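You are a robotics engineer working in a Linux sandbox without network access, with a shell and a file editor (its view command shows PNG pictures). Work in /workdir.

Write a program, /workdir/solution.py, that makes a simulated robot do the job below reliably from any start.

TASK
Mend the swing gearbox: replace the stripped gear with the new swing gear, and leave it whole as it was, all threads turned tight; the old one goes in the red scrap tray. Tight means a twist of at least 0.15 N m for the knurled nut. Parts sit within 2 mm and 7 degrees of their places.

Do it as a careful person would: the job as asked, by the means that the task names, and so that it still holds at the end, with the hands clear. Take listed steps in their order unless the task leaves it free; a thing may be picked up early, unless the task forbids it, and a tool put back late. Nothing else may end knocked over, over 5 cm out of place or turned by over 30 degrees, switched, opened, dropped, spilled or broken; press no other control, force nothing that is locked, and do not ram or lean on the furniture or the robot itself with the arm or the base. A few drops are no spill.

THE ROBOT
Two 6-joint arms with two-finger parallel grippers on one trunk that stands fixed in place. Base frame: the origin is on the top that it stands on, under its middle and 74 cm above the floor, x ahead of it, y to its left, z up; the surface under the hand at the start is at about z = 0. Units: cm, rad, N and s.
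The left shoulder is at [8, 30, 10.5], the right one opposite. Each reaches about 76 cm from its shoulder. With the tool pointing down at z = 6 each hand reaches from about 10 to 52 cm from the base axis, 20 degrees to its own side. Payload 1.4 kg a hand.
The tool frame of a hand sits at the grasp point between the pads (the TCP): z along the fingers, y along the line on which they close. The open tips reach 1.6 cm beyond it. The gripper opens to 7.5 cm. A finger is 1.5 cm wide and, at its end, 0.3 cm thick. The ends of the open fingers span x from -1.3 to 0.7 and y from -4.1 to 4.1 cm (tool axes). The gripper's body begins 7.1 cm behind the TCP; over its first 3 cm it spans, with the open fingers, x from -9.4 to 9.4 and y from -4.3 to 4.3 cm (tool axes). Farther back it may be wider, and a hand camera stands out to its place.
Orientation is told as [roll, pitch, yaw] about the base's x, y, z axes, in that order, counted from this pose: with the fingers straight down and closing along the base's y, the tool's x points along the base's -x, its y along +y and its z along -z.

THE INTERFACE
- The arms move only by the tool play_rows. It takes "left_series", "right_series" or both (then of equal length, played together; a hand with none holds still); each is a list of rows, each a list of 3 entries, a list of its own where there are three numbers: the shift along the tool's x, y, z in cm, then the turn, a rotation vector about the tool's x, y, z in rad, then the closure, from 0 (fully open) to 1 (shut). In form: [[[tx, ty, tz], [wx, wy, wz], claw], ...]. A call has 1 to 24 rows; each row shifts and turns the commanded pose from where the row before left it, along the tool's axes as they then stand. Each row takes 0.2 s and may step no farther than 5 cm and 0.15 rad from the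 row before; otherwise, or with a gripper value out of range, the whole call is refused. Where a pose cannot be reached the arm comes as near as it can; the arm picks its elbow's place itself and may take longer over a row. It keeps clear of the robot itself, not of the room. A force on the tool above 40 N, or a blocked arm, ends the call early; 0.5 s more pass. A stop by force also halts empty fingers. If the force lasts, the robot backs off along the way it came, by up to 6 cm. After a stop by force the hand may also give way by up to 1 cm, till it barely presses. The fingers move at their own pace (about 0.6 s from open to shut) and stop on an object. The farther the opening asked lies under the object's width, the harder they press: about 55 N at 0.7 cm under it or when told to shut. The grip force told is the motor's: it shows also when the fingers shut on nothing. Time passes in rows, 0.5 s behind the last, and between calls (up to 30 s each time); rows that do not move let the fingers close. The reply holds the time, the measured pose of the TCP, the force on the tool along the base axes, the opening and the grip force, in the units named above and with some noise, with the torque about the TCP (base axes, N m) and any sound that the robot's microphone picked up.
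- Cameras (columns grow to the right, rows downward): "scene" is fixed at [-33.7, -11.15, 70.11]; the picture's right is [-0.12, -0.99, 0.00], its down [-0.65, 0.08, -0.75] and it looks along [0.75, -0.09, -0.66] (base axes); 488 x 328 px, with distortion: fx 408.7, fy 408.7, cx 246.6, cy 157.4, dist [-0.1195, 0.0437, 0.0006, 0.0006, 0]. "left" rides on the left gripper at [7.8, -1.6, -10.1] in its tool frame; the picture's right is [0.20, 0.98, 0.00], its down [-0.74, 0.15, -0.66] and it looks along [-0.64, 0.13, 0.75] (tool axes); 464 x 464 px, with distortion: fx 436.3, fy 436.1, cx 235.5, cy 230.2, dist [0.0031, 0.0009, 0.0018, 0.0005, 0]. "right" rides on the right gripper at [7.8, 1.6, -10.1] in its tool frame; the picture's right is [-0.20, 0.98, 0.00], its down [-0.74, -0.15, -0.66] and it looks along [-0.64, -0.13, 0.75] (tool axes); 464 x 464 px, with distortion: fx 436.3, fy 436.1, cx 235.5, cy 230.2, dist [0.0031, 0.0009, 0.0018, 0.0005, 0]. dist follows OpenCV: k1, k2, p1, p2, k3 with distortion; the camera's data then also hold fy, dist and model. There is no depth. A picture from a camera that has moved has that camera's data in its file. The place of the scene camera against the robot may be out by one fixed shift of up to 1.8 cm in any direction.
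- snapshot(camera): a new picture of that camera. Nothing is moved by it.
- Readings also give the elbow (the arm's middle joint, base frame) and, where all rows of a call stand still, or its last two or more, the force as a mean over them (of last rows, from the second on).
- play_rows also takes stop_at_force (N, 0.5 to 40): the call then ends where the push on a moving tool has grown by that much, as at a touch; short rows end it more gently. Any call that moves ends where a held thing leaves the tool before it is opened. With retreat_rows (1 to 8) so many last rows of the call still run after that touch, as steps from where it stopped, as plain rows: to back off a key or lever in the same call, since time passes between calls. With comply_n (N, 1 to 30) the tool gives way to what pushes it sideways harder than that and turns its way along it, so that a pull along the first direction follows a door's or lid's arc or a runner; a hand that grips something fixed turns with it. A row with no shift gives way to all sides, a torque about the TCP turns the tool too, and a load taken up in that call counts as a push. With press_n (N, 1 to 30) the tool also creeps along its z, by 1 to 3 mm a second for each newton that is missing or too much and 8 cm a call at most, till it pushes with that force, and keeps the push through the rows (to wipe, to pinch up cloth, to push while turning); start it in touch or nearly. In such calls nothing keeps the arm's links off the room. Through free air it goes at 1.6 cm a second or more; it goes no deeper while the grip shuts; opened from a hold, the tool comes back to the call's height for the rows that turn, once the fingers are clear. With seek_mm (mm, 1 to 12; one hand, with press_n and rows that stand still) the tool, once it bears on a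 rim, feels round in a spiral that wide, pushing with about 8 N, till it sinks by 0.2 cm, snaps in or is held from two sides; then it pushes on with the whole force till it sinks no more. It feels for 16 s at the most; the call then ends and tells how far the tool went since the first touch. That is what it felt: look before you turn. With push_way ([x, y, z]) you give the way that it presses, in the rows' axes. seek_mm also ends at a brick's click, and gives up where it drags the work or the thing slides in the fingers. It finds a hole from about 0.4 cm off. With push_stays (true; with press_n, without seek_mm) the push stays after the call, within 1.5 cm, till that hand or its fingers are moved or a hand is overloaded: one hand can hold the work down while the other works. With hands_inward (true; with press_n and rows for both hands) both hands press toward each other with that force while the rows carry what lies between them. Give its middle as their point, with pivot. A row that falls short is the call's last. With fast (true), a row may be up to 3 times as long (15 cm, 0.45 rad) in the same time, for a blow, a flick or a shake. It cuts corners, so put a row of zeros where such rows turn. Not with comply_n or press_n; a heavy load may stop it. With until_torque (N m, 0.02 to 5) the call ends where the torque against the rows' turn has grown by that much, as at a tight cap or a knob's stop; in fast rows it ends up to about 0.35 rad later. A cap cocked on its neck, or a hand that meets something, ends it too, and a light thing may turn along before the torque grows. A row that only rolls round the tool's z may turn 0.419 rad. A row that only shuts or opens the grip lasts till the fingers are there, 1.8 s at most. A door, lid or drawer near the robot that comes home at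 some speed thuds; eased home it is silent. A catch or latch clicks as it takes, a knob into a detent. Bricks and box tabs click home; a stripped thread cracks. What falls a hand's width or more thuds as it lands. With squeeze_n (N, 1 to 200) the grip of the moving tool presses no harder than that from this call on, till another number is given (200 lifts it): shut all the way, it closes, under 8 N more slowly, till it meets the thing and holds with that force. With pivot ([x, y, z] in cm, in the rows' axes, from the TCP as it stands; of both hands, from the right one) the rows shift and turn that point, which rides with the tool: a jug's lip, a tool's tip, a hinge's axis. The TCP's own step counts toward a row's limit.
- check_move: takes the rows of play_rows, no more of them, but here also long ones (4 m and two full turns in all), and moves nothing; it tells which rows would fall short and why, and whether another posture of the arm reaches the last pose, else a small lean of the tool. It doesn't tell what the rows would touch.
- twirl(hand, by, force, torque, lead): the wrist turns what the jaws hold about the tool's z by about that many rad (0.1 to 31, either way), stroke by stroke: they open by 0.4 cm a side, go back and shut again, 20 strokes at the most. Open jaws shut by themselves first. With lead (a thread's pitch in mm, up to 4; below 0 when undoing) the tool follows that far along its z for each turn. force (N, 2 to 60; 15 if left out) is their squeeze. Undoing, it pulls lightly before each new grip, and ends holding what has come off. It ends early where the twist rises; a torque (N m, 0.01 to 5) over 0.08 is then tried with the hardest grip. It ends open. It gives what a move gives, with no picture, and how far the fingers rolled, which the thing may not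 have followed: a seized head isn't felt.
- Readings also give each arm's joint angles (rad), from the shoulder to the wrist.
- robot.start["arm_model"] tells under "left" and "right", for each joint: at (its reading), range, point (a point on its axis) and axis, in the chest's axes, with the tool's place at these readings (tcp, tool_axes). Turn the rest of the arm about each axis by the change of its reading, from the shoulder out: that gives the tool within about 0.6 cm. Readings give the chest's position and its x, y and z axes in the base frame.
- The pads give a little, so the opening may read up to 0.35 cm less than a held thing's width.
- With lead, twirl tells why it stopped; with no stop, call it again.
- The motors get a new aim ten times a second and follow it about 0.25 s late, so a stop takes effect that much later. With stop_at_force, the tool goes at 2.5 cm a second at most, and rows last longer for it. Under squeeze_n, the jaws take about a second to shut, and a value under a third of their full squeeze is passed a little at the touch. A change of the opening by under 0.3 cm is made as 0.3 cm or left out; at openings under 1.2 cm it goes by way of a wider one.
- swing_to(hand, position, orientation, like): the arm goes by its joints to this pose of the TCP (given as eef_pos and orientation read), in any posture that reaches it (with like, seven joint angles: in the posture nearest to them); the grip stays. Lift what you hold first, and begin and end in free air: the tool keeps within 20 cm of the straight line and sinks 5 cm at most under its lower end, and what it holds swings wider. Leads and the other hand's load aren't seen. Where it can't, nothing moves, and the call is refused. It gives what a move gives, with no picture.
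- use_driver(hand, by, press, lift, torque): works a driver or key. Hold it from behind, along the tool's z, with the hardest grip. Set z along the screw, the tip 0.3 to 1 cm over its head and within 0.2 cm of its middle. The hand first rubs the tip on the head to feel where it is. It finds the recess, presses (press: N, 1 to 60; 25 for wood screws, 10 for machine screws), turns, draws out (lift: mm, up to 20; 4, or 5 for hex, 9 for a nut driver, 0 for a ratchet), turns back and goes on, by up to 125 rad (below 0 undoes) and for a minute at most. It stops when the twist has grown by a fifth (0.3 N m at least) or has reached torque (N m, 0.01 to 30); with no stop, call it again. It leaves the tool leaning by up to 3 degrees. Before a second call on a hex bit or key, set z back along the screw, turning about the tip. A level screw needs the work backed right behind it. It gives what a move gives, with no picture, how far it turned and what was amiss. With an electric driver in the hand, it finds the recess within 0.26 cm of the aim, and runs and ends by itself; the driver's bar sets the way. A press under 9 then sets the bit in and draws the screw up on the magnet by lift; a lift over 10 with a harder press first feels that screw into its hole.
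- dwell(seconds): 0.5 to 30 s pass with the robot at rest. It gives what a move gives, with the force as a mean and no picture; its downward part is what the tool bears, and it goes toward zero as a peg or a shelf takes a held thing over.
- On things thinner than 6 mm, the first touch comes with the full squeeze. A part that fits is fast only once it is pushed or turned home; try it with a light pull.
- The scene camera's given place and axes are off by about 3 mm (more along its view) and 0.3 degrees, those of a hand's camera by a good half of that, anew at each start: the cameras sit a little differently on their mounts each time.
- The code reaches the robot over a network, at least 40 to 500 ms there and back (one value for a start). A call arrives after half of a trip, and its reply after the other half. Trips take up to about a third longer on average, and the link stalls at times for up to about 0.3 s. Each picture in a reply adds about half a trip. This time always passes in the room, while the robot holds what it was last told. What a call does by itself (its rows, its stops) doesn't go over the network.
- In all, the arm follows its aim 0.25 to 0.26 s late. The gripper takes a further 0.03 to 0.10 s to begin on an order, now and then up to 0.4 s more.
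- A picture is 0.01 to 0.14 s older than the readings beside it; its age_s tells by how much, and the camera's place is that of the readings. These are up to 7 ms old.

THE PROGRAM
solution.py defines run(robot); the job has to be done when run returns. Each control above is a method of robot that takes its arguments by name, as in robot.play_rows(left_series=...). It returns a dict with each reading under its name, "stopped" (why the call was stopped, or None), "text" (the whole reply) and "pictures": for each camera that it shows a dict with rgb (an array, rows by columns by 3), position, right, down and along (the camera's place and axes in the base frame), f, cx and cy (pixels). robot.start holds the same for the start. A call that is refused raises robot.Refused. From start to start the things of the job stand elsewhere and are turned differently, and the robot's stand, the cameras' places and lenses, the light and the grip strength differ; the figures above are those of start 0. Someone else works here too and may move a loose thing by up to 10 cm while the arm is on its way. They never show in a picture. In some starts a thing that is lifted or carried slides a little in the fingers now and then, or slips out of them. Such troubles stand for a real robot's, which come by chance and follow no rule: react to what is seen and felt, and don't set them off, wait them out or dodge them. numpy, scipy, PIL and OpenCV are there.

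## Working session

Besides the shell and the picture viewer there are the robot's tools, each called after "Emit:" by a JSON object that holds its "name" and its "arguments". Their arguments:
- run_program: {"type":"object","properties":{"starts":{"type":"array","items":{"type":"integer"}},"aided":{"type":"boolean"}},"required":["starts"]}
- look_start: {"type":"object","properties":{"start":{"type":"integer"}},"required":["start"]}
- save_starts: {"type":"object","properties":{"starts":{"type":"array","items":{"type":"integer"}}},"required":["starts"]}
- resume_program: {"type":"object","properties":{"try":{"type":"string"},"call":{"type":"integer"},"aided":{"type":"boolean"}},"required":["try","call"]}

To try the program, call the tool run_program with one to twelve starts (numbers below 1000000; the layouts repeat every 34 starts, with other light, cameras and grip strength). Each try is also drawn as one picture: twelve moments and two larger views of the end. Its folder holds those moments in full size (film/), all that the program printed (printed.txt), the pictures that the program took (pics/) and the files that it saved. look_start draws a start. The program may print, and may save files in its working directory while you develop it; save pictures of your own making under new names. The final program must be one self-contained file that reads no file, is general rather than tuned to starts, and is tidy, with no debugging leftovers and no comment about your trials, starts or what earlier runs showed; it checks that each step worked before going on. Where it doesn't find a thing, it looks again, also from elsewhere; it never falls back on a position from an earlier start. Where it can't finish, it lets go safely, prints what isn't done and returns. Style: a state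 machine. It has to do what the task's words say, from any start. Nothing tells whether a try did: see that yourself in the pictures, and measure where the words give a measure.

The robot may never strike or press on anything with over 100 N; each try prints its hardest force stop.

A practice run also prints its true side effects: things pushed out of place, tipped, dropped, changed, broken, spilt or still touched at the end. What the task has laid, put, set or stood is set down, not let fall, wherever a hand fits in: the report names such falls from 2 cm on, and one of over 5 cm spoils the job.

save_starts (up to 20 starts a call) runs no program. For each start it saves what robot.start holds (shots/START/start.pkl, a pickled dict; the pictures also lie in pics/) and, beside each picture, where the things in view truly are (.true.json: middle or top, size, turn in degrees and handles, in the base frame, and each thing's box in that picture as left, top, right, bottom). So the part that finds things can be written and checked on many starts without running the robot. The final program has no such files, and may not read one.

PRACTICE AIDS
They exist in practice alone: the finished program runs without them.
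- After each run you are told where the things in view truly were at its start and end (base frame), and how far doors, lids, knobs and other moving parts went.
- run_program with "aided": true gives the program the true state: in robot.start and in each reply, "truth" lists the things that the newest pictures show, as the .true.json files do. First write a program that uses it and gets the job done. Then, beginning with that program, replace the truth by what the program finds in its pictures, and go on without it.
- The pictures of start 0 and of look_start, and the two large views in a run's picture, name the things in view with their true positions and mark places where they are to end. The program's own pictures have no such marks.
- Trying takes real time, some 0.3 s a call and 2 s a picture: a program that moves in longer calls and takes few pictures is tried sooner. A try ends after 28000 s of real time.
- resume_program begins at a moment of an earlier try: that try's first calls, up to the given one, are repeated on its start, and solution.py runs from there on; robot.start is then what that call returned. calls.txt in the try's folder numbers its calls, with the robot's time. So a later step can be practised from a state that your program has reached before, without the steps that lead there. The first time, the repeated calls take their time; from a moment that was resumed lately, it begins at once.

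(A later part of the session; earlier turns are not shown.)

View /workdir/tmp/a.png

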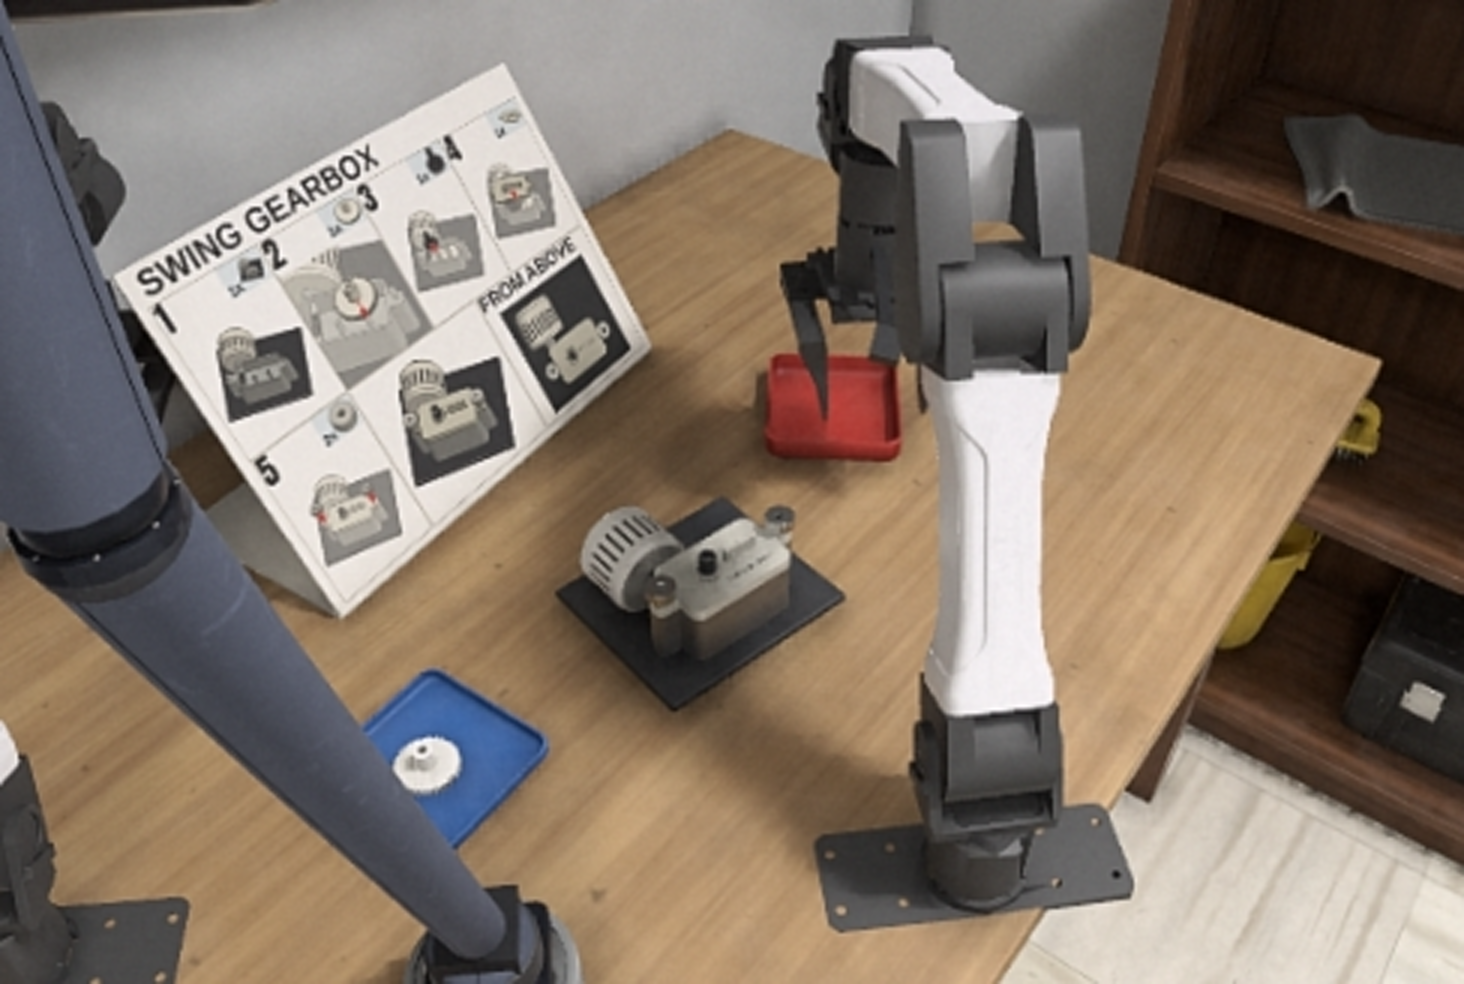

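View /workdir/tmp/m0.png

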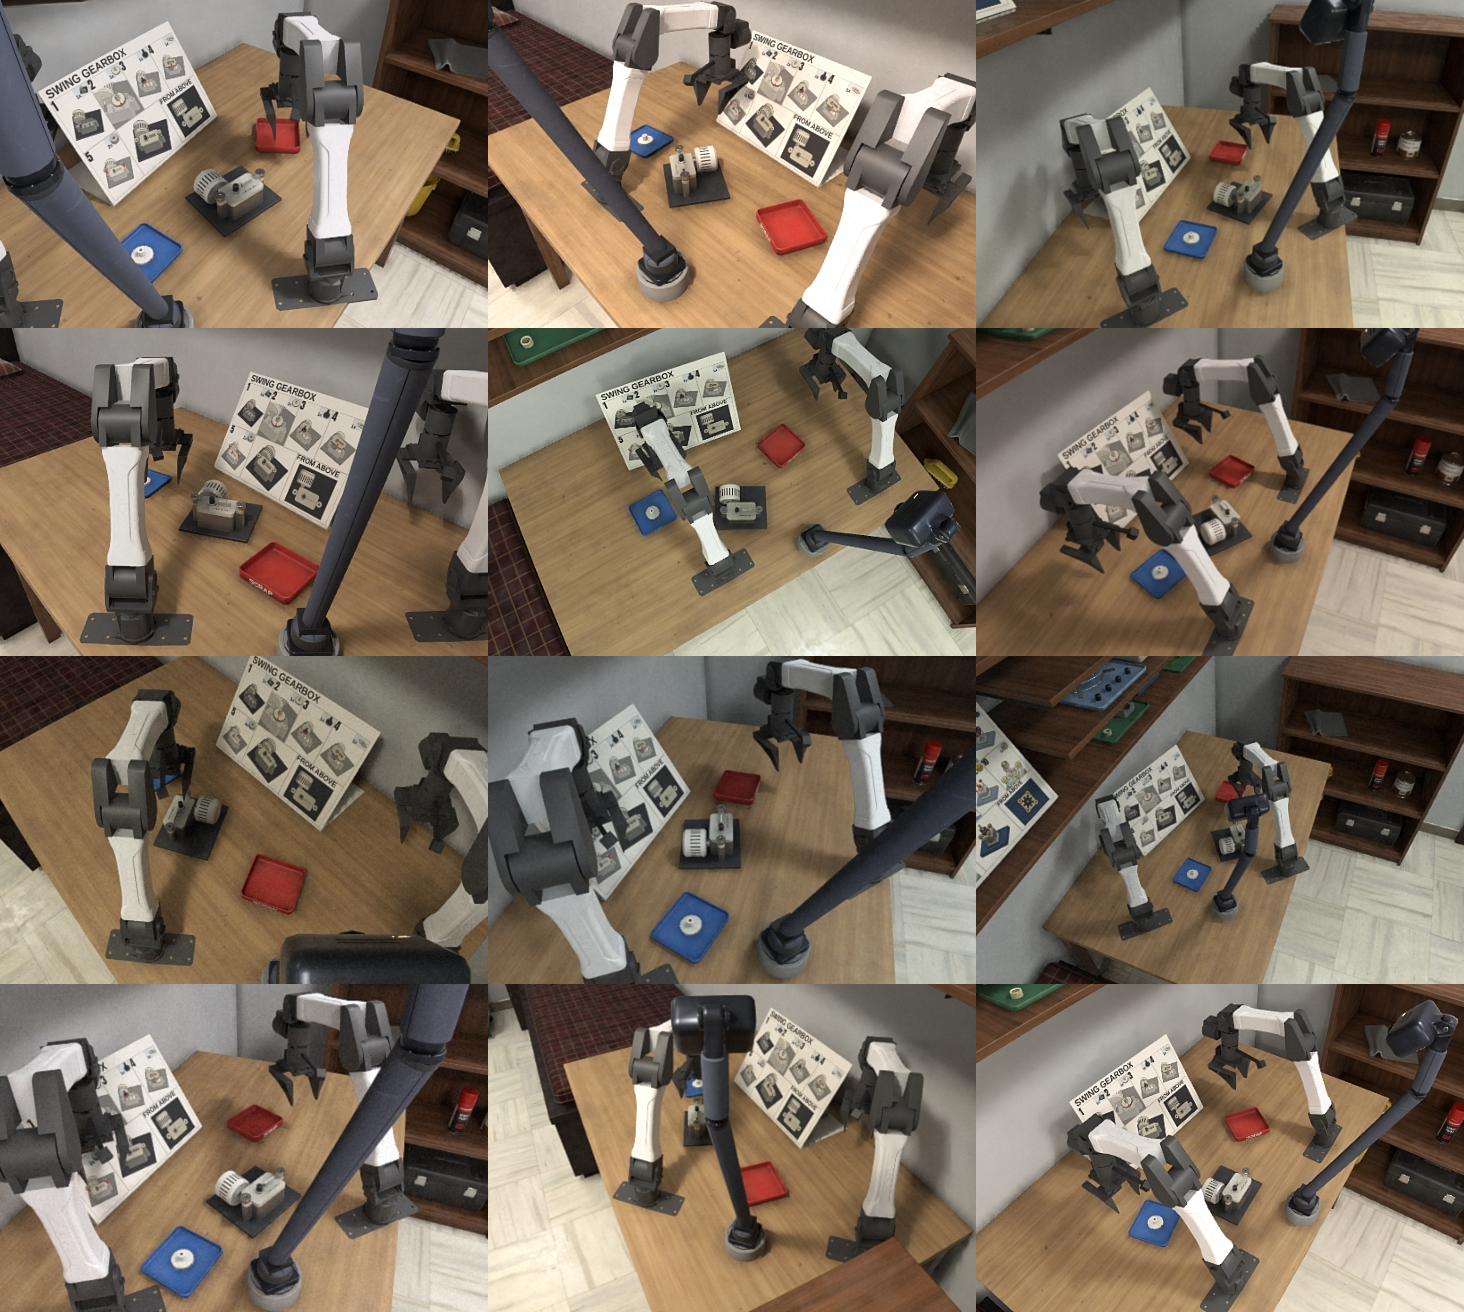

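View /workdir/tmp/m1.png

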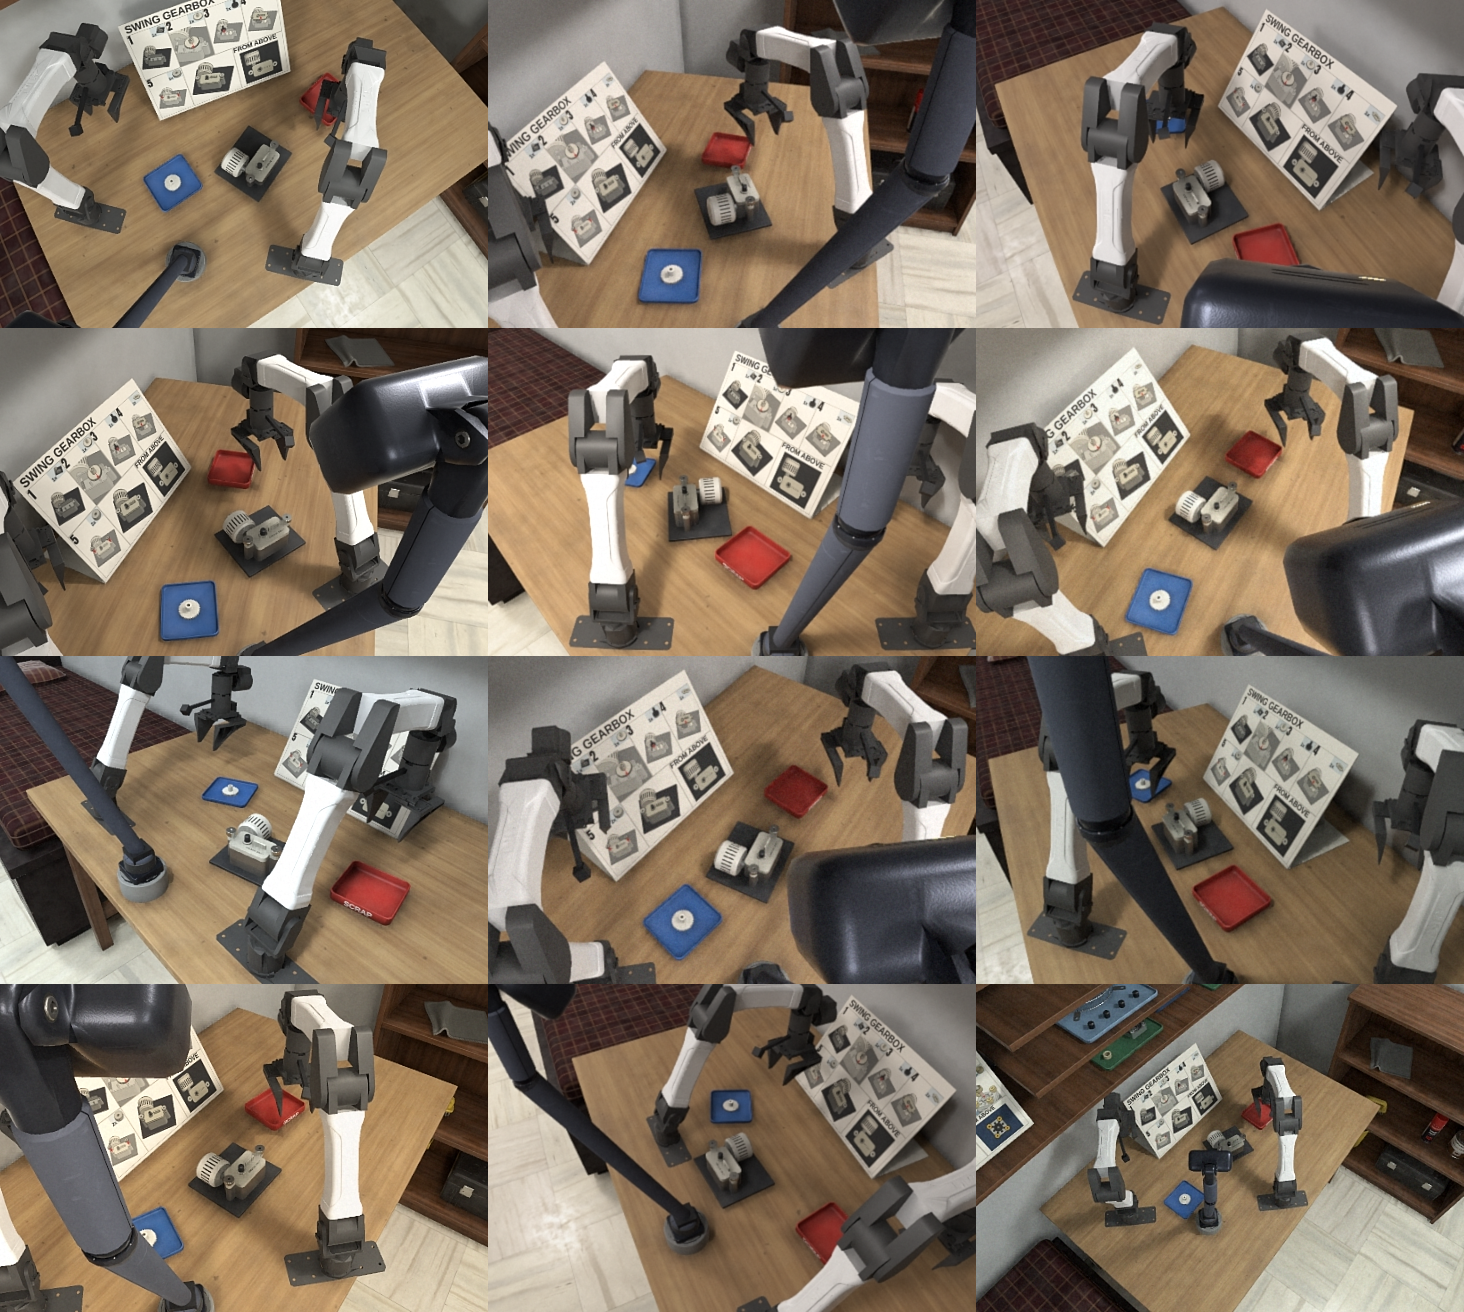

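View /workdir/tmp/m2.png

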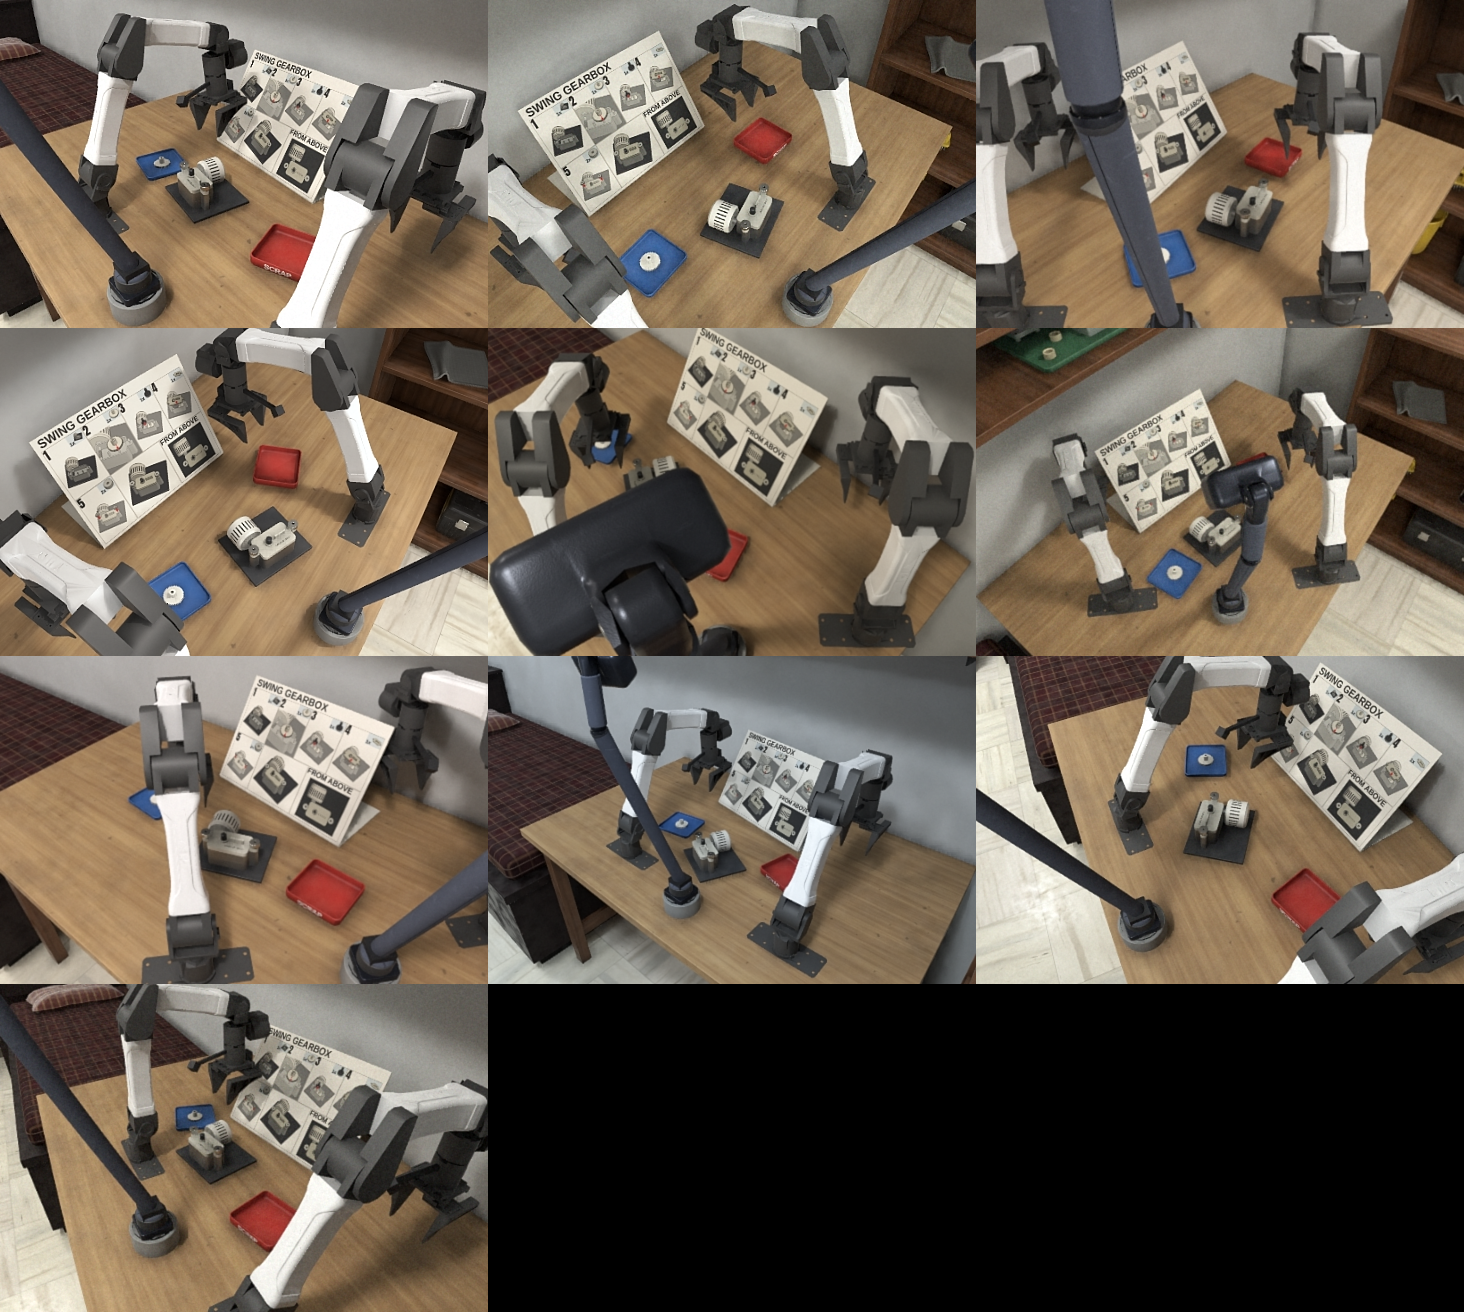

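```bash
cd /workdir && cat > solution.py <<'E'
import numpy as np, pickle, os, sys, time
from scipy.spatial.transform import Rotation as Rot
R0=np.diag([-1.,1,-1])
def rpy2R(o): return Rot.from_euler('xyz',o).as_matrix()@R0
def R2rpy(R): return Rot.from_matrix(R@R0).as_euler('xyz')
LOG=[]
def run(robot):
    print(os.getcwd(), os.listdir('.'), os.path.exists('/workdir/shots'), sys.version)
    print([a for a in dir(robot) if not a.startswith('_')])
    s=robot.start
    print(s['truth'])
    h='right'
    cur=[np.array(s[h+'_eef_pos']),rpy2R(s[h+'_orientation'])]
    def go(p,R,claw=0,step=2.5,**kw):
        p=np.array(p,float)
        dr=Rot.from_matrix(cur[1].T@R).as_rotvec()
        n=int(max(1,np.ceil(np.linalg.norm(p-cur[0])/step),np.ceil(np.linalg.norm(dr)/0.12)))
        rows=[];Rp=cur[1]
        for i in range(n):
            rows.append([(Rp.T@(p-cur[0])/n).tolist(),(dr/n).tolist(),claw]);Rp=Rp@Rot.from_rotvec(dr/n).as_matrix()
        for i in range(0,n,24):
            t=time.time()
            r=robot.play_rows(**{h+'_series':rows[i:i+24]},**kw)
        cur[0]=p;cur[1]=R
        print('go',np.round(p,2),np.round(R2rpy(R),3),'->',r[h+'_eef_pos'],r[h+'_orientation'],r[h+'_force'],r['time'],r['stopped'],list(r.get('pictures',{})),round(time.time()-t,2))
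        LOG.append(dict(r));return r
    def snap(c):
        t=time.time();r=robot.snapshot(camera=c);LOG.append(dict(r));print('snap',time.time()-t,list(r));return r
    r=go(cur[0],cur[1]);print(r['text']);print(list(r))
    r=go([35,-25,15],rpy2R([0,-0.1,0.3]))
    r=go(cur[0],cur[1])
    r=go(cur[0],cur[1])
    r=snap('right');print(r['text']);print(r.get('truth'))
    r=go([29,-16.5,14],rpy2R([0,0,0.58]))
    snap('right')
    r=go([29,-16.5,12],rpy2R([0,0,0.58]))
    snap('right')
    r=go([29,-16.5,13],rpy2R([0,0,-0.99]))
    snap('right')
    r=go([29,-16.5,13],rpy2R([0,0,2.15]))
    snap('right')
    r=go([31,-15,16],rpy2R([0,0.4,0.58]))
    snap('right')
    r=go([35,-10,22],rpy2R([0,-0.3,0.85]))
    snap('right')
    r=go([38,-2,22],rpy2R([0,-0.3,0.85]))
    snap('right')
    print(robot.check_move(right_series=[[[0,0,-10],[0,0,0],0],[[0,0,-10],[0,0,0],0]]))
    pickle.dump(LOG,open('log.pkl','wb'))
E
```

```text
(no output)
```

Emit:
{"name": "run_program", "arguments": {"starts": [0], "aided": true}}

```text
start 0: the program ran to its end; ended at 26 s after 21 calls; force stops 0; side effects: none; picture: runs/003_start0/film.png
truly, at the start (base frame, cm): swing gear case middle [31.4, -14.9, 3.8], turned -57.0 degrees; new swing gear middle [17.6, 5.2, 1.5], turned -41.0 degrees; worm wheel middle [28.3, -15.3, 5.6], turned -57.0 degrees; gearbox cover middle [29.1, -16.5, 6.5], turned -57.0 degrees; knurled nut middle [26.0, -11.8, 7.0], turned -57.0 degrees; knurled nut middle [32.1, -21.2, 7.0], turned -57.0 degrees; scrap top [52.8, -29.3, 0.4], turned -10.0 degrees; red scrap tray middle [52.8, -29.3, 1.2], turned -10.0 degrees; gearbox leaflet middle [54.9, 7.1, 13.3], turned -39.0 degrees; blue spares tray middle [17.6, 5.2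, 0.6], turned -41.0 degrees
truly, at the end (base frame, cm): swing gear case middle [31.4, -14.9, 3.8], turned -57.0 degrees; new swing gear middle [17.6, 5.2, 1.5], turned -41.0 degrees; worm wheel middle [28.3, -15.3, 5.6], turned -57.0 degrees; gearbox cover middle [29.1, -16.5, 6.5], turned -57.0 degrees; knurled nut middle [26.0, -11.8, 7.0], turned -57.0 degrees; knurled nut middle [32.1, -21.2, 7.0], turned -57.0 degrees; scrap top [52.8, -29.3, 0.4], turned -10.0 degrees; blue spares tray middle [17.6, 5.2, 0.6], turned -41.0 degrees; gearbox leaflet middle [54.9, 7.1, 13.3], turned -39.0 degrees; red scrap tray middle [52.8, -29.3, 1.2], turned -10.0 degrees
aken', 'truth', 'pictures']
go [ 29.  -16.5  13. ] [0.   0.   2.15] -> [29.12, -16.54, 13.04] [0.005, -0.002, 2.14] [1.3, 1.4, -0.2] 18.5 None [] 0.49
snap 0.4890773296356201 ['stopped', 'text', 'taken', 'truth', 'pictures']
go [ 31. -15.  16.] [0.   0.4  0.58] -> [29.67, -16.01, 14.09] [0.082, 0.147, 1.546] [-4.0, -1.6, -1.9] 20.8 None [] 0.57
snap 0.3876945972442627 ['stopped', 'text', 'taken', 'truth', 'pictures']
go [ 35. -10.  22.] [ 0.   -0.3   0.85] -> [28.56, -11.5, 21.29] [0.021, -0.553, 1.786] [-1.0, -0.3, -1.3] 23.2 None [] 0.59
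snap 0.4499704837799072 ['stopped', 'text', 'taken', 'truth', 'pictures']
go [38. -2. 22.] [ 0.   -0.3   0.85] -> [23.79, -4.79, 23.51] [0.016, -0.557, 1.786] [-0.8, -2.5, -2.8] 25.1 None [] 0.45
snap 0.3585968017578125 ['stopped', 'text', 'taken', 'truth', 'pictures']
{'stopped': None, 'text': 'right hand would fall short: row 1, 2 (row 1: joint 4 at its end (1 is at the shoulder); short by 7.4 cm and 0.0 rad; no clear posture reaches the last pose from here)', 'right hand would fall short': 'row 1, 2 (row 1: joint 4 at its end (1 is at the shoulder); short by 7.4 cm and 0.0 rad; no clear posture reaches the last pose from here)', 'truth': [{'name': 'swing gear case', 'centre': [31.4, -14.9, 3.8], 'size': [17.0, 15.0, 7.6], 'yaw': -57.0, 'tilt': 0, 'foot_top_z': [0.0, 7.6]}, {'name': 'new swing gear', 'centre': [17.6, 5.2, 1.5], 'size': [4.4, 4.4, 2.2], 'yaw': -41.0, 'tilt': 0, 'foot_top_z': [0.4, 2.6]}, {'name': 'worm wheel', 'centre': [28.3, -15.3, 5.6], 'size': [3.4, 3.4, 5.2], 'yaw': -57.0, 'tilt': 0, 'foot_top_z': [3.0, 8.2]}, {'name': 'gearbox cover', 'centre': [29.1, -16.5, 6.5], 'size': [12.8, 5.6, 2.1], 'yaw': -57.0, 'tilt': 0, 'foot_top_z': [5.4, 7.5]}, {'name': 'knurled nut', 'centre': [26.0, -11.8, 7.0], 'size': [2.3, 2.2, 1.4], 'yaw': -57.0, 'tilt': 0, 'foot_top_z': [6.3, 7.7]}, {'name': 'knurled nut', 'centre': [32.1, -21.2, 7.0], 'size': [2.3, 2.2, 1.4], 'yaw': -57.0, 'tilt': 0, 'foot_top_z': [6.3, 7.7]}, {'name': 'scrap', 'top': [52.8, -29.3, 0.4], 'size': [12.4, 11.4], 'yaw': -10.0}, {'name': 'blue spares tray', 'centre': [17.6, 5.2, 0.6], 'size': [13.0, 12.0, 1.2], 'yaw': -41.0, 'tilt': 0, 'foot_top_z': [0.0, 1.2]}, {'name': 'gearbox leaflet', 'centre': [54.9, 7.1, 13.3], 'size': [42.0, 19.3, 26.5], 'yaw': -39.0, 'tilt': 0, 'foot_top_z': [0.0, 26.5]},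 {'name': 'red scrap tray', 'centre': [52.8, -29.3, 1.2], 'size': [13.0, 12.0, 2.4], 'yaw': -10.0, 'tilt': 0, 'foot_top_z': [0.0, 2.4]}], 'pictures': {}}
```

```bash
cd /workdir && ls -R runs/003_start0 | head -50; cut -c1-400 runs/003_start0/printed.txt; cat runs/003_start0/calls.txt | cut -c1-200
```

```text
runs/003_start0:
calls.txt
film
film.png
log.pkl
pics
printed.txt
solution.py

runs/003_start0/film:
00_0s.png
01_0s.png
02_6s.png
03_6s.png
04_11s.png
05_11s.png
06_17s.png
07_17s.png
08_23s.png
09_23s.png
10_26s.png
11_26s.png

runs/003_start0/pics:
000_left.json
000_left.png
000_right.json
000_right.png
000_scene.json
000_scene.png
005_right.json
005_right.png
008_right.json
008_right.png
010_right.json
010_right.png
013_right.json
013_right.png
017_right.json
017_right.png
019_right.json
019_right.png
022_right.json
022_right.png
024_right.json
024_right.png
/workdir/runs/003_start0 ['.link', 'solution.py', 'printed.txt', 'pics'] True 3.13.15 (main, Aug  5 2026, 12:25:43) [GCC 15.3.0]
['Refused', 'start']
[{'name': 'swing gear case', 'centre': [31.4, -14.9, 3.8], 'size': [17.0, 15.0, 7.6], 'yaw': -57.0, 'tilt': 0, 'foot_top_z': [0.0, 7.6]}, {'name': 'new swing gear', 'centre': [17.6, 5.2, 1.5], 'size': [4.4, 4.4, 2.2], 'yaw': -41.0, 'tilt': 0, 'foot_top_z': [0.4, 2.6]}, {'name': 'worm wheel', 'centre': [28.3, -15.3, 5.6], 'size': [3.4, 3.4, 5.2], 'yaw': -57.0, 'tilt': 0, 'foot_top_z': [3.0, 8.2]}, 
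go [ 39.72 -29.69  12.12] [0.003 0.031 0.   ] -> [39.72, -29.67, 12.12] [0.003, 0.031, 0.002] [0.0, 0.2, -0.2] 0.8 None [] 0.26
time: 0.8
left_eef_pos: [39.67, 30.05, 11.48]
left_orientation: [0.0, 0.021, 0.003]
left_force: [0.3, 0.5, -0.1]
left_mean force: [-0.18, 0.06, -0.09]
left_moment: [0.03, 0.02, 0.01]
left_grip_width: 7.5
left_grasp_force: 0.0
left_joint angles: [-0.002, 0.445, 0.0, 1.321, 1.395, 1.571, 0.002]
left_elbow: [19.41, 30.01, 34.31]
right_eef_pos: [39.72, -29.67, 12.12]
right_orientation: [0.003, 0.031, 0.002]
right_force: [0.0, 0.2, -0.2]
right_mean force: [0.01, 0.16, 0.03]
right_moment: [-0.03, 0.04, 0.06]
right_grip_width: 7.5
right_grasp_force: 0.1
right_joint angles: [0.007, 0.461, 0.0, 1.276, 1.436, 1.567, 0.007]
right_elbow: [19.71, -29.9, 34.21]
right joints allow a turn about the tool's z of: [2.094, -2.094]
chest position: [-0.0, -0.02, 10.5]
chest axes: [[1.0, 0.0, 0.0], [0.0, 1.0, 0.0], [0.0, 0.0, 1.0]]
['stopped', 'text', 'time', 'left_eef_pos', 'left_orientation', 'left_force', 'left_mean force', 'left_moment', 'left_grip_width', 'left_grasp_force', 'left_joint angles', 'left_elbow', 'right_eef_pos', 'right_orientation', 'right_force', 'right_mean force', 'right_moment', 'right_grip_width', 'right_grasp_force', 'right_joint angles', 'right_elbow', "right joints allow a turn about the tool's z o
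go [ 35. -25.  15.] [ 0.  -0.1  0.3] -> [35.12, -25.01, 14.96] [0.003, -0.098, 0.3] [2.3, 1.6, 1.1] 2.2 None [] 0.38
go [ 35. -25.  15.] [ 0.  -0.1  0.3] -> [35.12, -25.03, 14.96] [0.003, -0.098, 0.298] [2.4, 0.2, 1.8] 3.1 None [] 0.25
go [ 35. -25.  15.] [ 0.  -0.1  0.3] -> [35.12, -25.03, 14.96] [0.003, -0.098, 0.298] [1.4, -0.1, 0.9] 4.0 None [] 0.24
snap 0.4325063228607178 ['stopped', 'text', 'taken', 'truth', 'pictures']
taken
[{'name': 'swing gear case', 'centre': [31.4, -14.9, 3.8], 'size': [17.0, 15.0, 7.6], 'yaw': -57.0, 'tilt': 0, 'foot_top_z': [0.0, 7.6]}, {'name': 'new swing gear', 'centre': [17.6, 5.2, 1.5], 'size': [4.4, 4.4, 2.2], 'yaw': -41.0, 'tilt': 0, 'foot_top_z': [0.4, 2.6]}, {'name': 'worm wheel', 'centre': [28.3, -15.3, 5.6], 'size': [3.4, 3.4, 5.2], 'yaw': -57.0, 'tilt': 0, 'foot_top_z': [3.0, 8.2]}, 
go [ 29.  -16.5  14. ] [0.   0.   0.58] -> [29.17, -16.58, 14.2] [0.003, -0.005, 0.581] [2.4, 1.5, 1.2] 6.1 None [] 0.51
snap 0.5110082626342773 ['stopped', 'text', 'taken', 'truth', 'pictures']
go [ 29.  -16.5  12. ] [0.   0.   0.58] -> [29.19, -16.56, 12.17] [0.003, -0.003, 0.579] [-0.5, -0.8, 1.7] 7.3 None [] 0.3
snap 0.36488866806030273 ['stopped', 'text', 'taken', 'truth', 'pictures']
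go [ 29.  -16.5  13. ] [ 0.    0.   -0.99] -> [29.03, -16.37, 13.07] [0.005, 0.0, -0.983] [1.8, 1.0, 1.9] 11.2 None [] 0.96
snap 0.5574984550476074 ['stopped', 'text', 'taken', 'truth', 'pictures']
go [ 29.  -16.5  13. ] [0.   0.   2.15] -> [29.12, -16.54, 13.04] [0.005, -0.002, 2.14] [1.3, 1.4, -0.2] 18.5 None [] 0.49
snap 0.4890773296356201 ['stopped', 'text', 'taken', 'truth', 'pictures']
go [ 31. -15.  16.] [0.   0.4  0.58] -> [29.67, -16.01, 14.09] [0.082, 0.147, 1.546] [-4.0, -1.6, -1.9] 20.8 None [] 0.57
snap 0.3876945972442627 ['stopped', 'text', 'taken', 'truth', 'pictures']
go [ 35. -10.  22.] [ 0.   -0.3   0.85] -> [28.56, -11.5, 21.29] [0.021, -0.553, 1.786] [-1.0, -0.3, -1.3] 23.2 None [] 0.59
snap 0.4499704837799072 ['stopped', 'text', 'taken', 'truth', 'pictures']
go [38. -2. 22.] [ 0.   -0.3   0.85] -> [23.79, -4.79, 23.51] [0.016, -0.557, 1.786] [-0.8, -2.5, -2.8] 25.1 None [] 0.45
snap 0.3585968017578125 ['stopped', 'text', 'taken', 'truth', 'pictures']
{'stopped': None, 'text': 'right hand would fall short: row 1, 2 (row 1: joint 4 at its end (1 is at the shoulder); short by 7.4 cm and 0.0 rad; no clear posture reaches the last pose from here)', 'right hand would fall short': 'row 1, 2 (row 1: joint 4 at its end (1 is at the shoulder); short by 7.4 cm and 0.0 rad; no clear posture reaches the last pose from here)', 'truth': [{'name': 'swing gear
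1 0.8 s play_rows
2 2.2 s play_rows
3 3.1 s play_rows
4 4.0 s play_rows
5 4.2 s snapshot
6 6.1 s play_rows
7 6.3 s snapshot
8 7.3 s play_rows
9 7.5 s snapshot
10 11.2 s play_rows
11 11.4 s snapshot
12 17.2 s play_rows
13 18.5 s play_rows
14 18.7 s snapshot
15 20.8 s play_rows
16 21.0 s snapshot
17 23.2 s play_rows
18 23.4 s snapshot
19 25.1 s play_rows
20 25.3 s snapshot
21 25.6 s check_move
```

View /workdir/runs/003_start0/film.png

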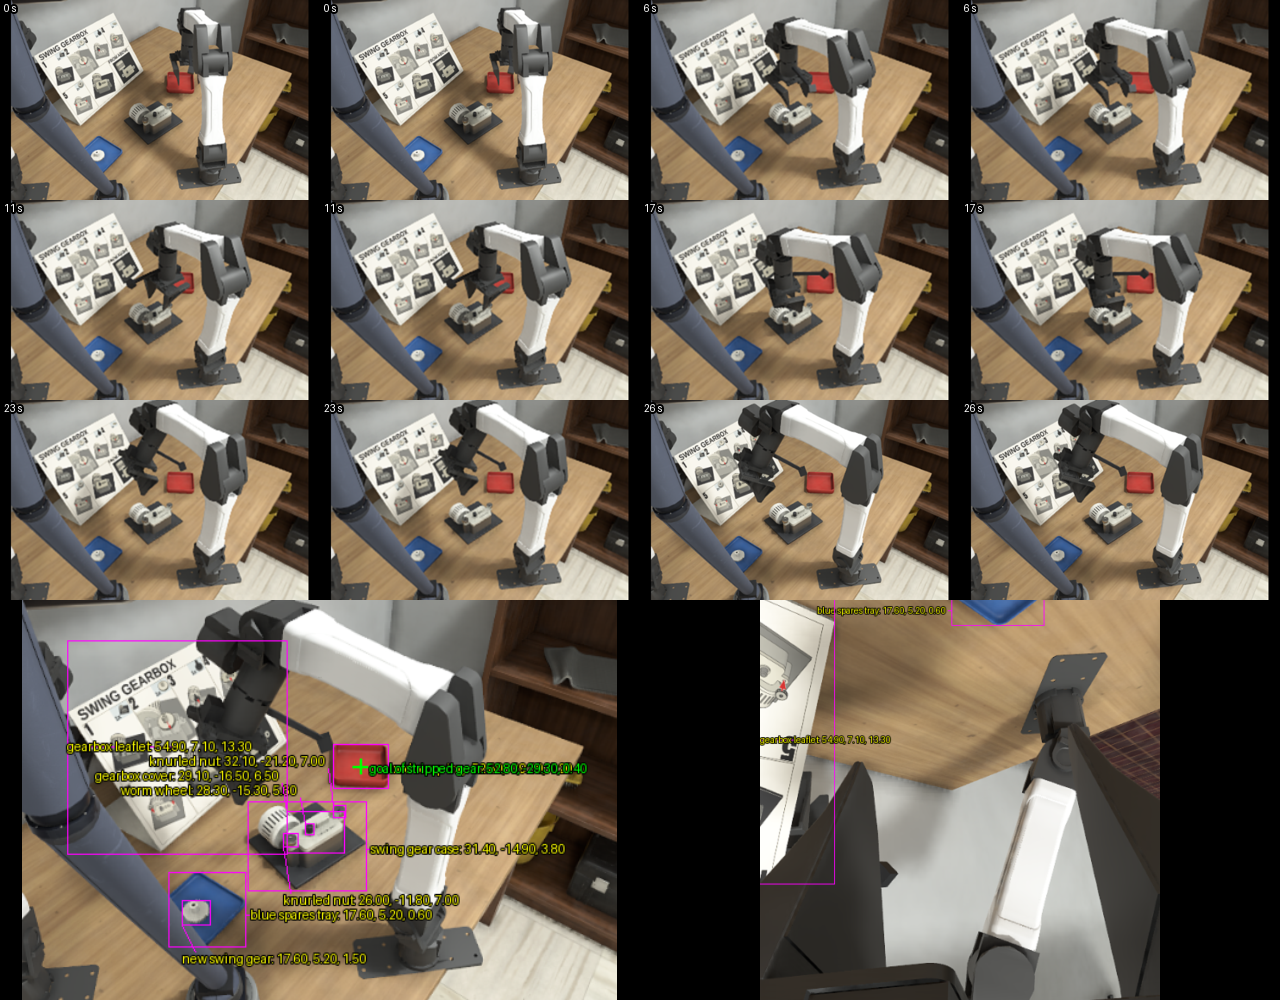

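```bash
cd /workdir && cat > mont.py <<'E'
import sys,cv2,numpy as np,os
def mont(files,out='tmp/a.png',cols=3,scale=1.0,crop=None):
    ims=[]
    for f in files:
        im=cv2.imread(f) if isinstance(f,str) else f
        if crop: im=im[crop[1]:crop[3],crop[0]:crop[2]]
        im=cv2.resize(im,None,fx=scale,fy=scale,interpolation=cv2.INTER_CUBIC)
        if isinstance(f,str): cv2.putText(im,os.path.basename(f)[:-4],(3,14),0,0.45,(0,255,255),1)
        ims.append(im)
    H=max(i.shape[0] for i in ims);W=max(i.shape[1] for i in ims)
    ims=[cv2.copyMakeBorder(i,0,H-i.shape[0],0,W-i.shape[1],0) for i in ims]
    cols=min(cols,len(ims))
    while len(ims)%cols: ims.append(ims[0]*0)
    cv2.imwrite(out,np.vstack([np.hstack(ims[r:r+cols]) for r in range(0,len(ims),cols)]))
if __name__=='__main__':
    mont(sys.argv[3:],cols=int(sys.argv[1]),scale=float(sys.argv[2]))
E
cd /workdir; python3 mont.py 3 1.1 runs/003_start0/pics/{005,008,010,013,017,019}_right.png
```

```text
(no output)
```

View /workdir/tmp/a.png

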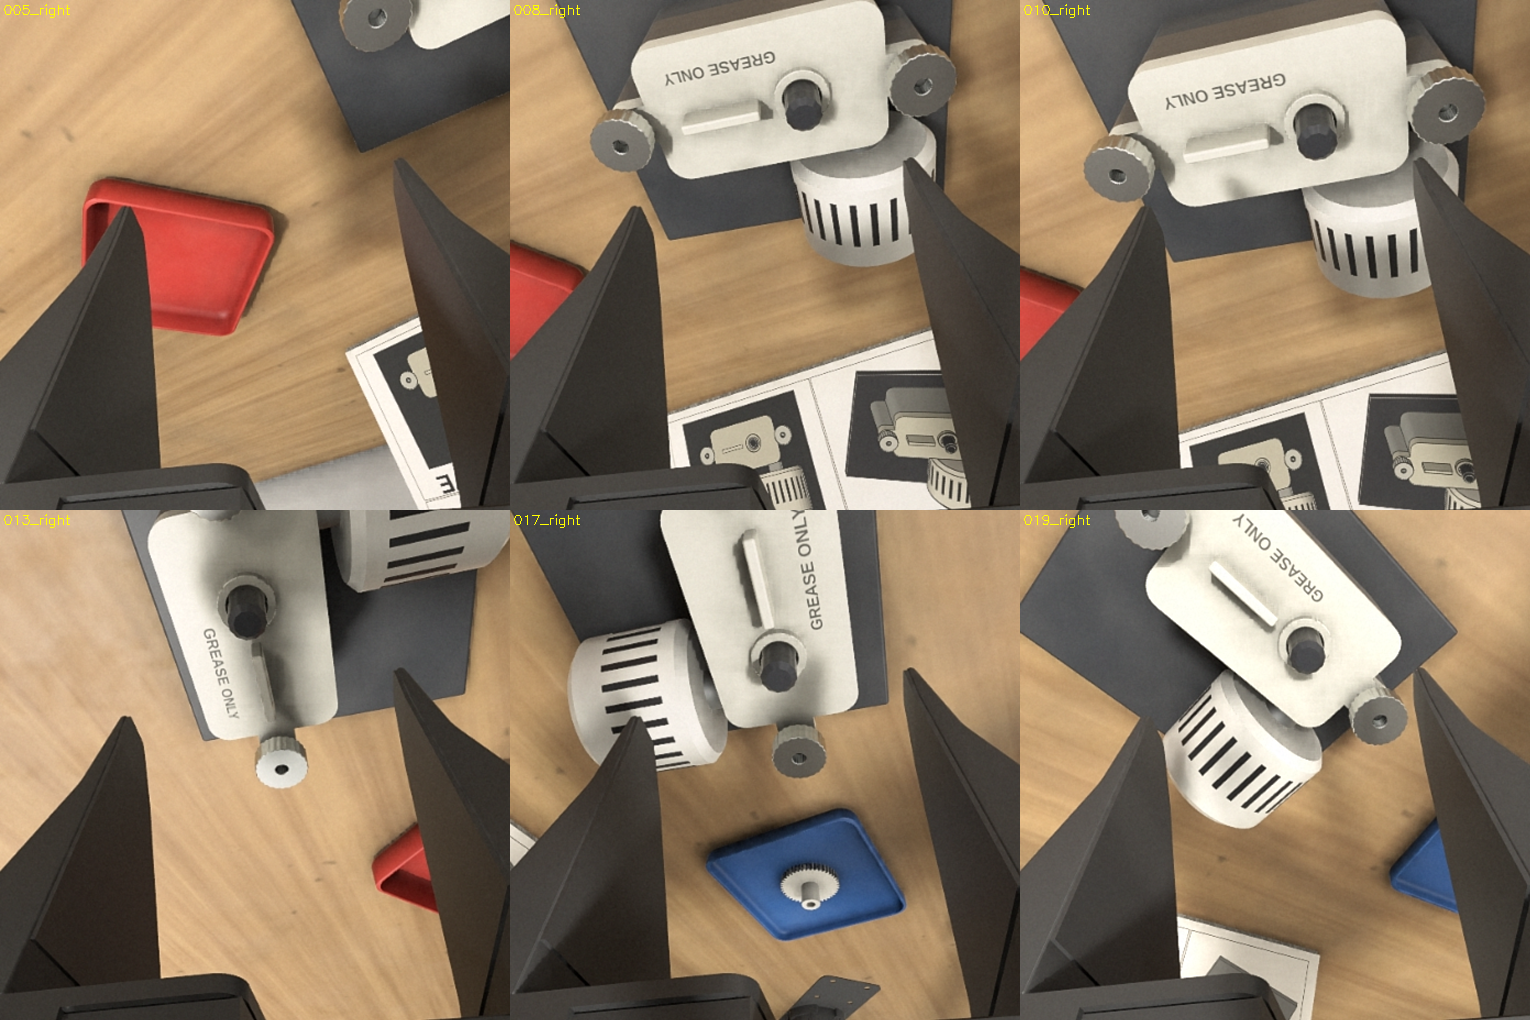

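```bash
mkdir -p /workdir/dev && cd /workdir && cat > dev/kin.py <<'E'
import numpy as np
from scipy.spatial.transform import Rotation as Rot
R0=np.diag([-1.,1,-1])
def rot(v): return Rot.from_rotvec(np.asarray(v,float)).as_matrix()
def rvec(R): return Rot.from_matrix(R).as_rotvec()
def rpy2R(o): return Rot.from_euler('xyz',o).as_matrix()@R0
def R2rpy(R): return Rot.from_matrix(R@R0).as_euler('xyz')
def pose(R,p):
    T=np.eye(4);T[:3,:3]=R;T[:3,3]=p;return T
def inv(T): return pose(T[:3,:3].T,-T[:3,:3].T@T[:3,3])
class Kin:
    def __init__(s,start,h):
        m=start['arm_model'][h];k=[0,1,3,4,5,6]
        A=np.array(start['chest axes']).T;c=np.array(start['chest position'])
        s.at=np.array(m['at'])[k];s.lim=np.array(m['range'])[k]
        s.pt=np.array(m['point'])[k]@A.T+c;s.ax=np.array(m['axis'])[k]@A.T
        s.ax/=np.linalg.norm(s.ax,axis=1)[:,None]
        s.T0=pose(Rot.from_matrix(A@np.array(m['tool_axes']).T).as_matrix(),A@m['tcp']+c)
    def fk(s,q,jac=False):
        T=np.eye(4);P=[];A=[]
        Rs=Rot.from_rotvec(s.ax*(q-s.at)[:,None]).as_matrix()
        for i in range(6):
            P.append(T[:3,:3]@s.pt[i]+T[:3,3]);A.append(T[:3,:3]@s.ax[i])
            T=T@pose(Rs[i],s.pt[i]-Rs[i]@s.pt[i])
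        T=T@s.T0
        if not jac: return T
        P=np.array(P);A=np.array(A)
        return T,np.vstack([np.cross(A,T[:3,3]-P).T,A.T]),P
    def ik(s,T,q=None):
        if q is None:
            q=s.at.copy();d=T[:2,3]-s.pt[0,:2];q[0]=np.arctan2(d[1],d[0])*s.ax[0,2]
        q=np.array(q,float)
        for _ in range(40):
            F,J,_=s.fk(q,True)
            e=np.r_[T[:3,3]-F[:3,3],20*rvec(T[:3,:3]@F[:3,:3].T)];J[3:]*=20
            if np.abs(e).max()<1e-3: return q
            d=J.T@np.linalg.solve(J@J.T+0.3*np.eye(6),e)
            q=q+d*min(1,0.5/np.abs(d).max())
        return None
    def margin(s,T,q=None):
        q=s.ik(T,q)
        return -9 if q is None else float(np.minimum(q-s.lim[:,0],s.lim[:,1]-q).min())
E
cat > dev/t1.py <<'E'
import pickle,sys;sys.path.insert(0,'/workdir/dev')
from kin import *
s=pickle.load(open('/workdir/shots/0/start.pkl','rb'))
K=Kin(s,'right')
L=pickle.load(open('/workdir/runs/003_start0/log.pkl','rb'))
for r in L:
    if 'right_eef_pos' in r:
        q=np.array(r['right_joint angles'])[[0,1,3,4,5,6]]
        T=K.fk(q);print(q,np.round(T[:3,3]-r['right_eef_pos'],2),np.round(R2rpy(T[:3,:3])-r['right_orientation'],3))
# highest z with given radius / lean / relative yaw
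for lean in (0,0.1,0.2,0.35,0.5,0.8):
  for yaw in (0,1.2,2.0):
    out=[]
    for r in (15,20,25,30,35,40,45,50,55,60,65):
        zs=[z for z in np.arange(1,30,1.) if K.margin(pose(rot([0,-lean,0])@rpy2R([0,0,yaw]),[6+r,-30,z]))>0.01]
        out.append('%d:%s'%(r,int(max(zs)) if zs else '-'))
    print(lean,yaw,' '.join(out))
E
python3 dev/t1.py
```

```text
[0.007 0.461 1.276 1.436 1.567 0.007] [ 0.02 -0.02  0.01] [ 0.001  0.    -0.002]
[ 0.178  0.171  1.529  1.344  1.555 -0.12 ] [ 0.01 -0.03  0.  ] [ 0.001 -0.001 -0.001]
[ 0.178  0.173  1.529  1.346  1.555 -0.119] [-0.03 -0.02 -0.05] [ 0.002  0.003 -0.   ]
[ 0.178  0.173  1.529  1.346  1.555 -0.119] [-0.03 -0.02 -0.05] [ 0.002  0.003 -0.   ]
[ 0.531  0.147  1.6    1.389  1.567 -0.051] [ 0.   -0.02 -0.03] [ 0.    -0.001  0.001]
[ 0.531  0.148  1.679  1.311  1.567 -0.049] [-0.   -0.02 -0.01] [ 0.001 -0.001  0.001]
[0.372 0.    1.803 1.333 1.571 1.356] [ 0.02 -0.05 -0.  ] [ 0.    -0.001 -0.001]
[ 0.691 -0.007  1.812  1.342  1.569 -1.449] [-0.04 -0.01 -0.02] [0.001 0.001 0.   ]
[ 0.689  0.253  1.517  1.532  1.628 -0.846] [-0.04 -0.03 -0.04] [ 0.001  0.002 -0.   ]
[ 0.52   0.021  1.461  1.499  1.04  -1.227] [-0.   -0.02 -0.01] [-0.     0.001 -0.001]
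[ 0.815  0.016  1.386  1.415  1.11  -0.899] [ 0.03 -0.03 -0.04] [-0.001  0.     0.001]
0 0 15:16 20:17 25:17 30:16 35:14 40:10 45:4 50:- 55:- 60:- 65:-
0 1.2 15:15 20:17 25:17 30:17 35:15 40:13 45:8 50:- 55:- 60:- 65:-
0 2.0 15:14 20:16 25:17 30:17 35:16 40:15 45:11 50:6 55:- 60:- 65:-
0.1 0 15:18 20:19 25:19 30:19 35:17 40:14 45:9 50:- 55:- 60:- 65:-
0.1 1.2 15:17 20:19 25:20 30:19 35:18 40:16 45:12 50:6 55:- 60:- 65:-
0.1 2.0 15:15 20:18 25:19 30:20 35:20 40:18 45:15 50:11 55:3 60:- 65:-
0.2 0 15:19 20:21 25:22 30:21 35:20 40:18 45:13 50:6 55:- 60:- 65:-
0.2 1.2 15:19 20:21 25:22 30:22 35:21 40:19 45:16 50:11 55:- 60:- 65:-
0.2 2.0 15:17 20:20 25:22 30:23 35:23 40:22 45:19 50:15 55:9 60:- 65:-
0.35 0 15:22 20:24 25:25 30:25 35:24 40:22 45:19 50:13 55:2 60:- 65:-
0.35 1.2 15:21 20:24 25:26 30:26 35:26 40:24 45:22 50:17 55:9 60:- 65:-
0.35 2.0 15:20 20:24 25:26 30:27 35:27 40:27 45:25 50:22 55:16 60:7 65:-
0.5 0 15:25 20:28 25:29 30:29 35:29 40:27 45:24 50:19 55:11 60:- 65:-
0.5 1.2 15:24 20:28 25:29 30:29 35:29 40:29 45:27 50:23 55:17 60:7 65:-
0.5 2.0 15:22 20:28 25:29 30:29 35:29 40:29 45:29 50:27 55:22 60:15 65:3
0.8 0 15:29 20:29 25:29 30:29 35:29 40:29 45:29 50:29 55:24 60:17 65:7
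0.8 1.2 15:29 20:29 25:29 30:29 35:29 40:29 45:29 50:29 55:28 60:22 65:13
0.8 2.0 15:22 20:29 25:29 30:29 35:29 40:29 45:29 50:29 55:29 60:28 65:20
```

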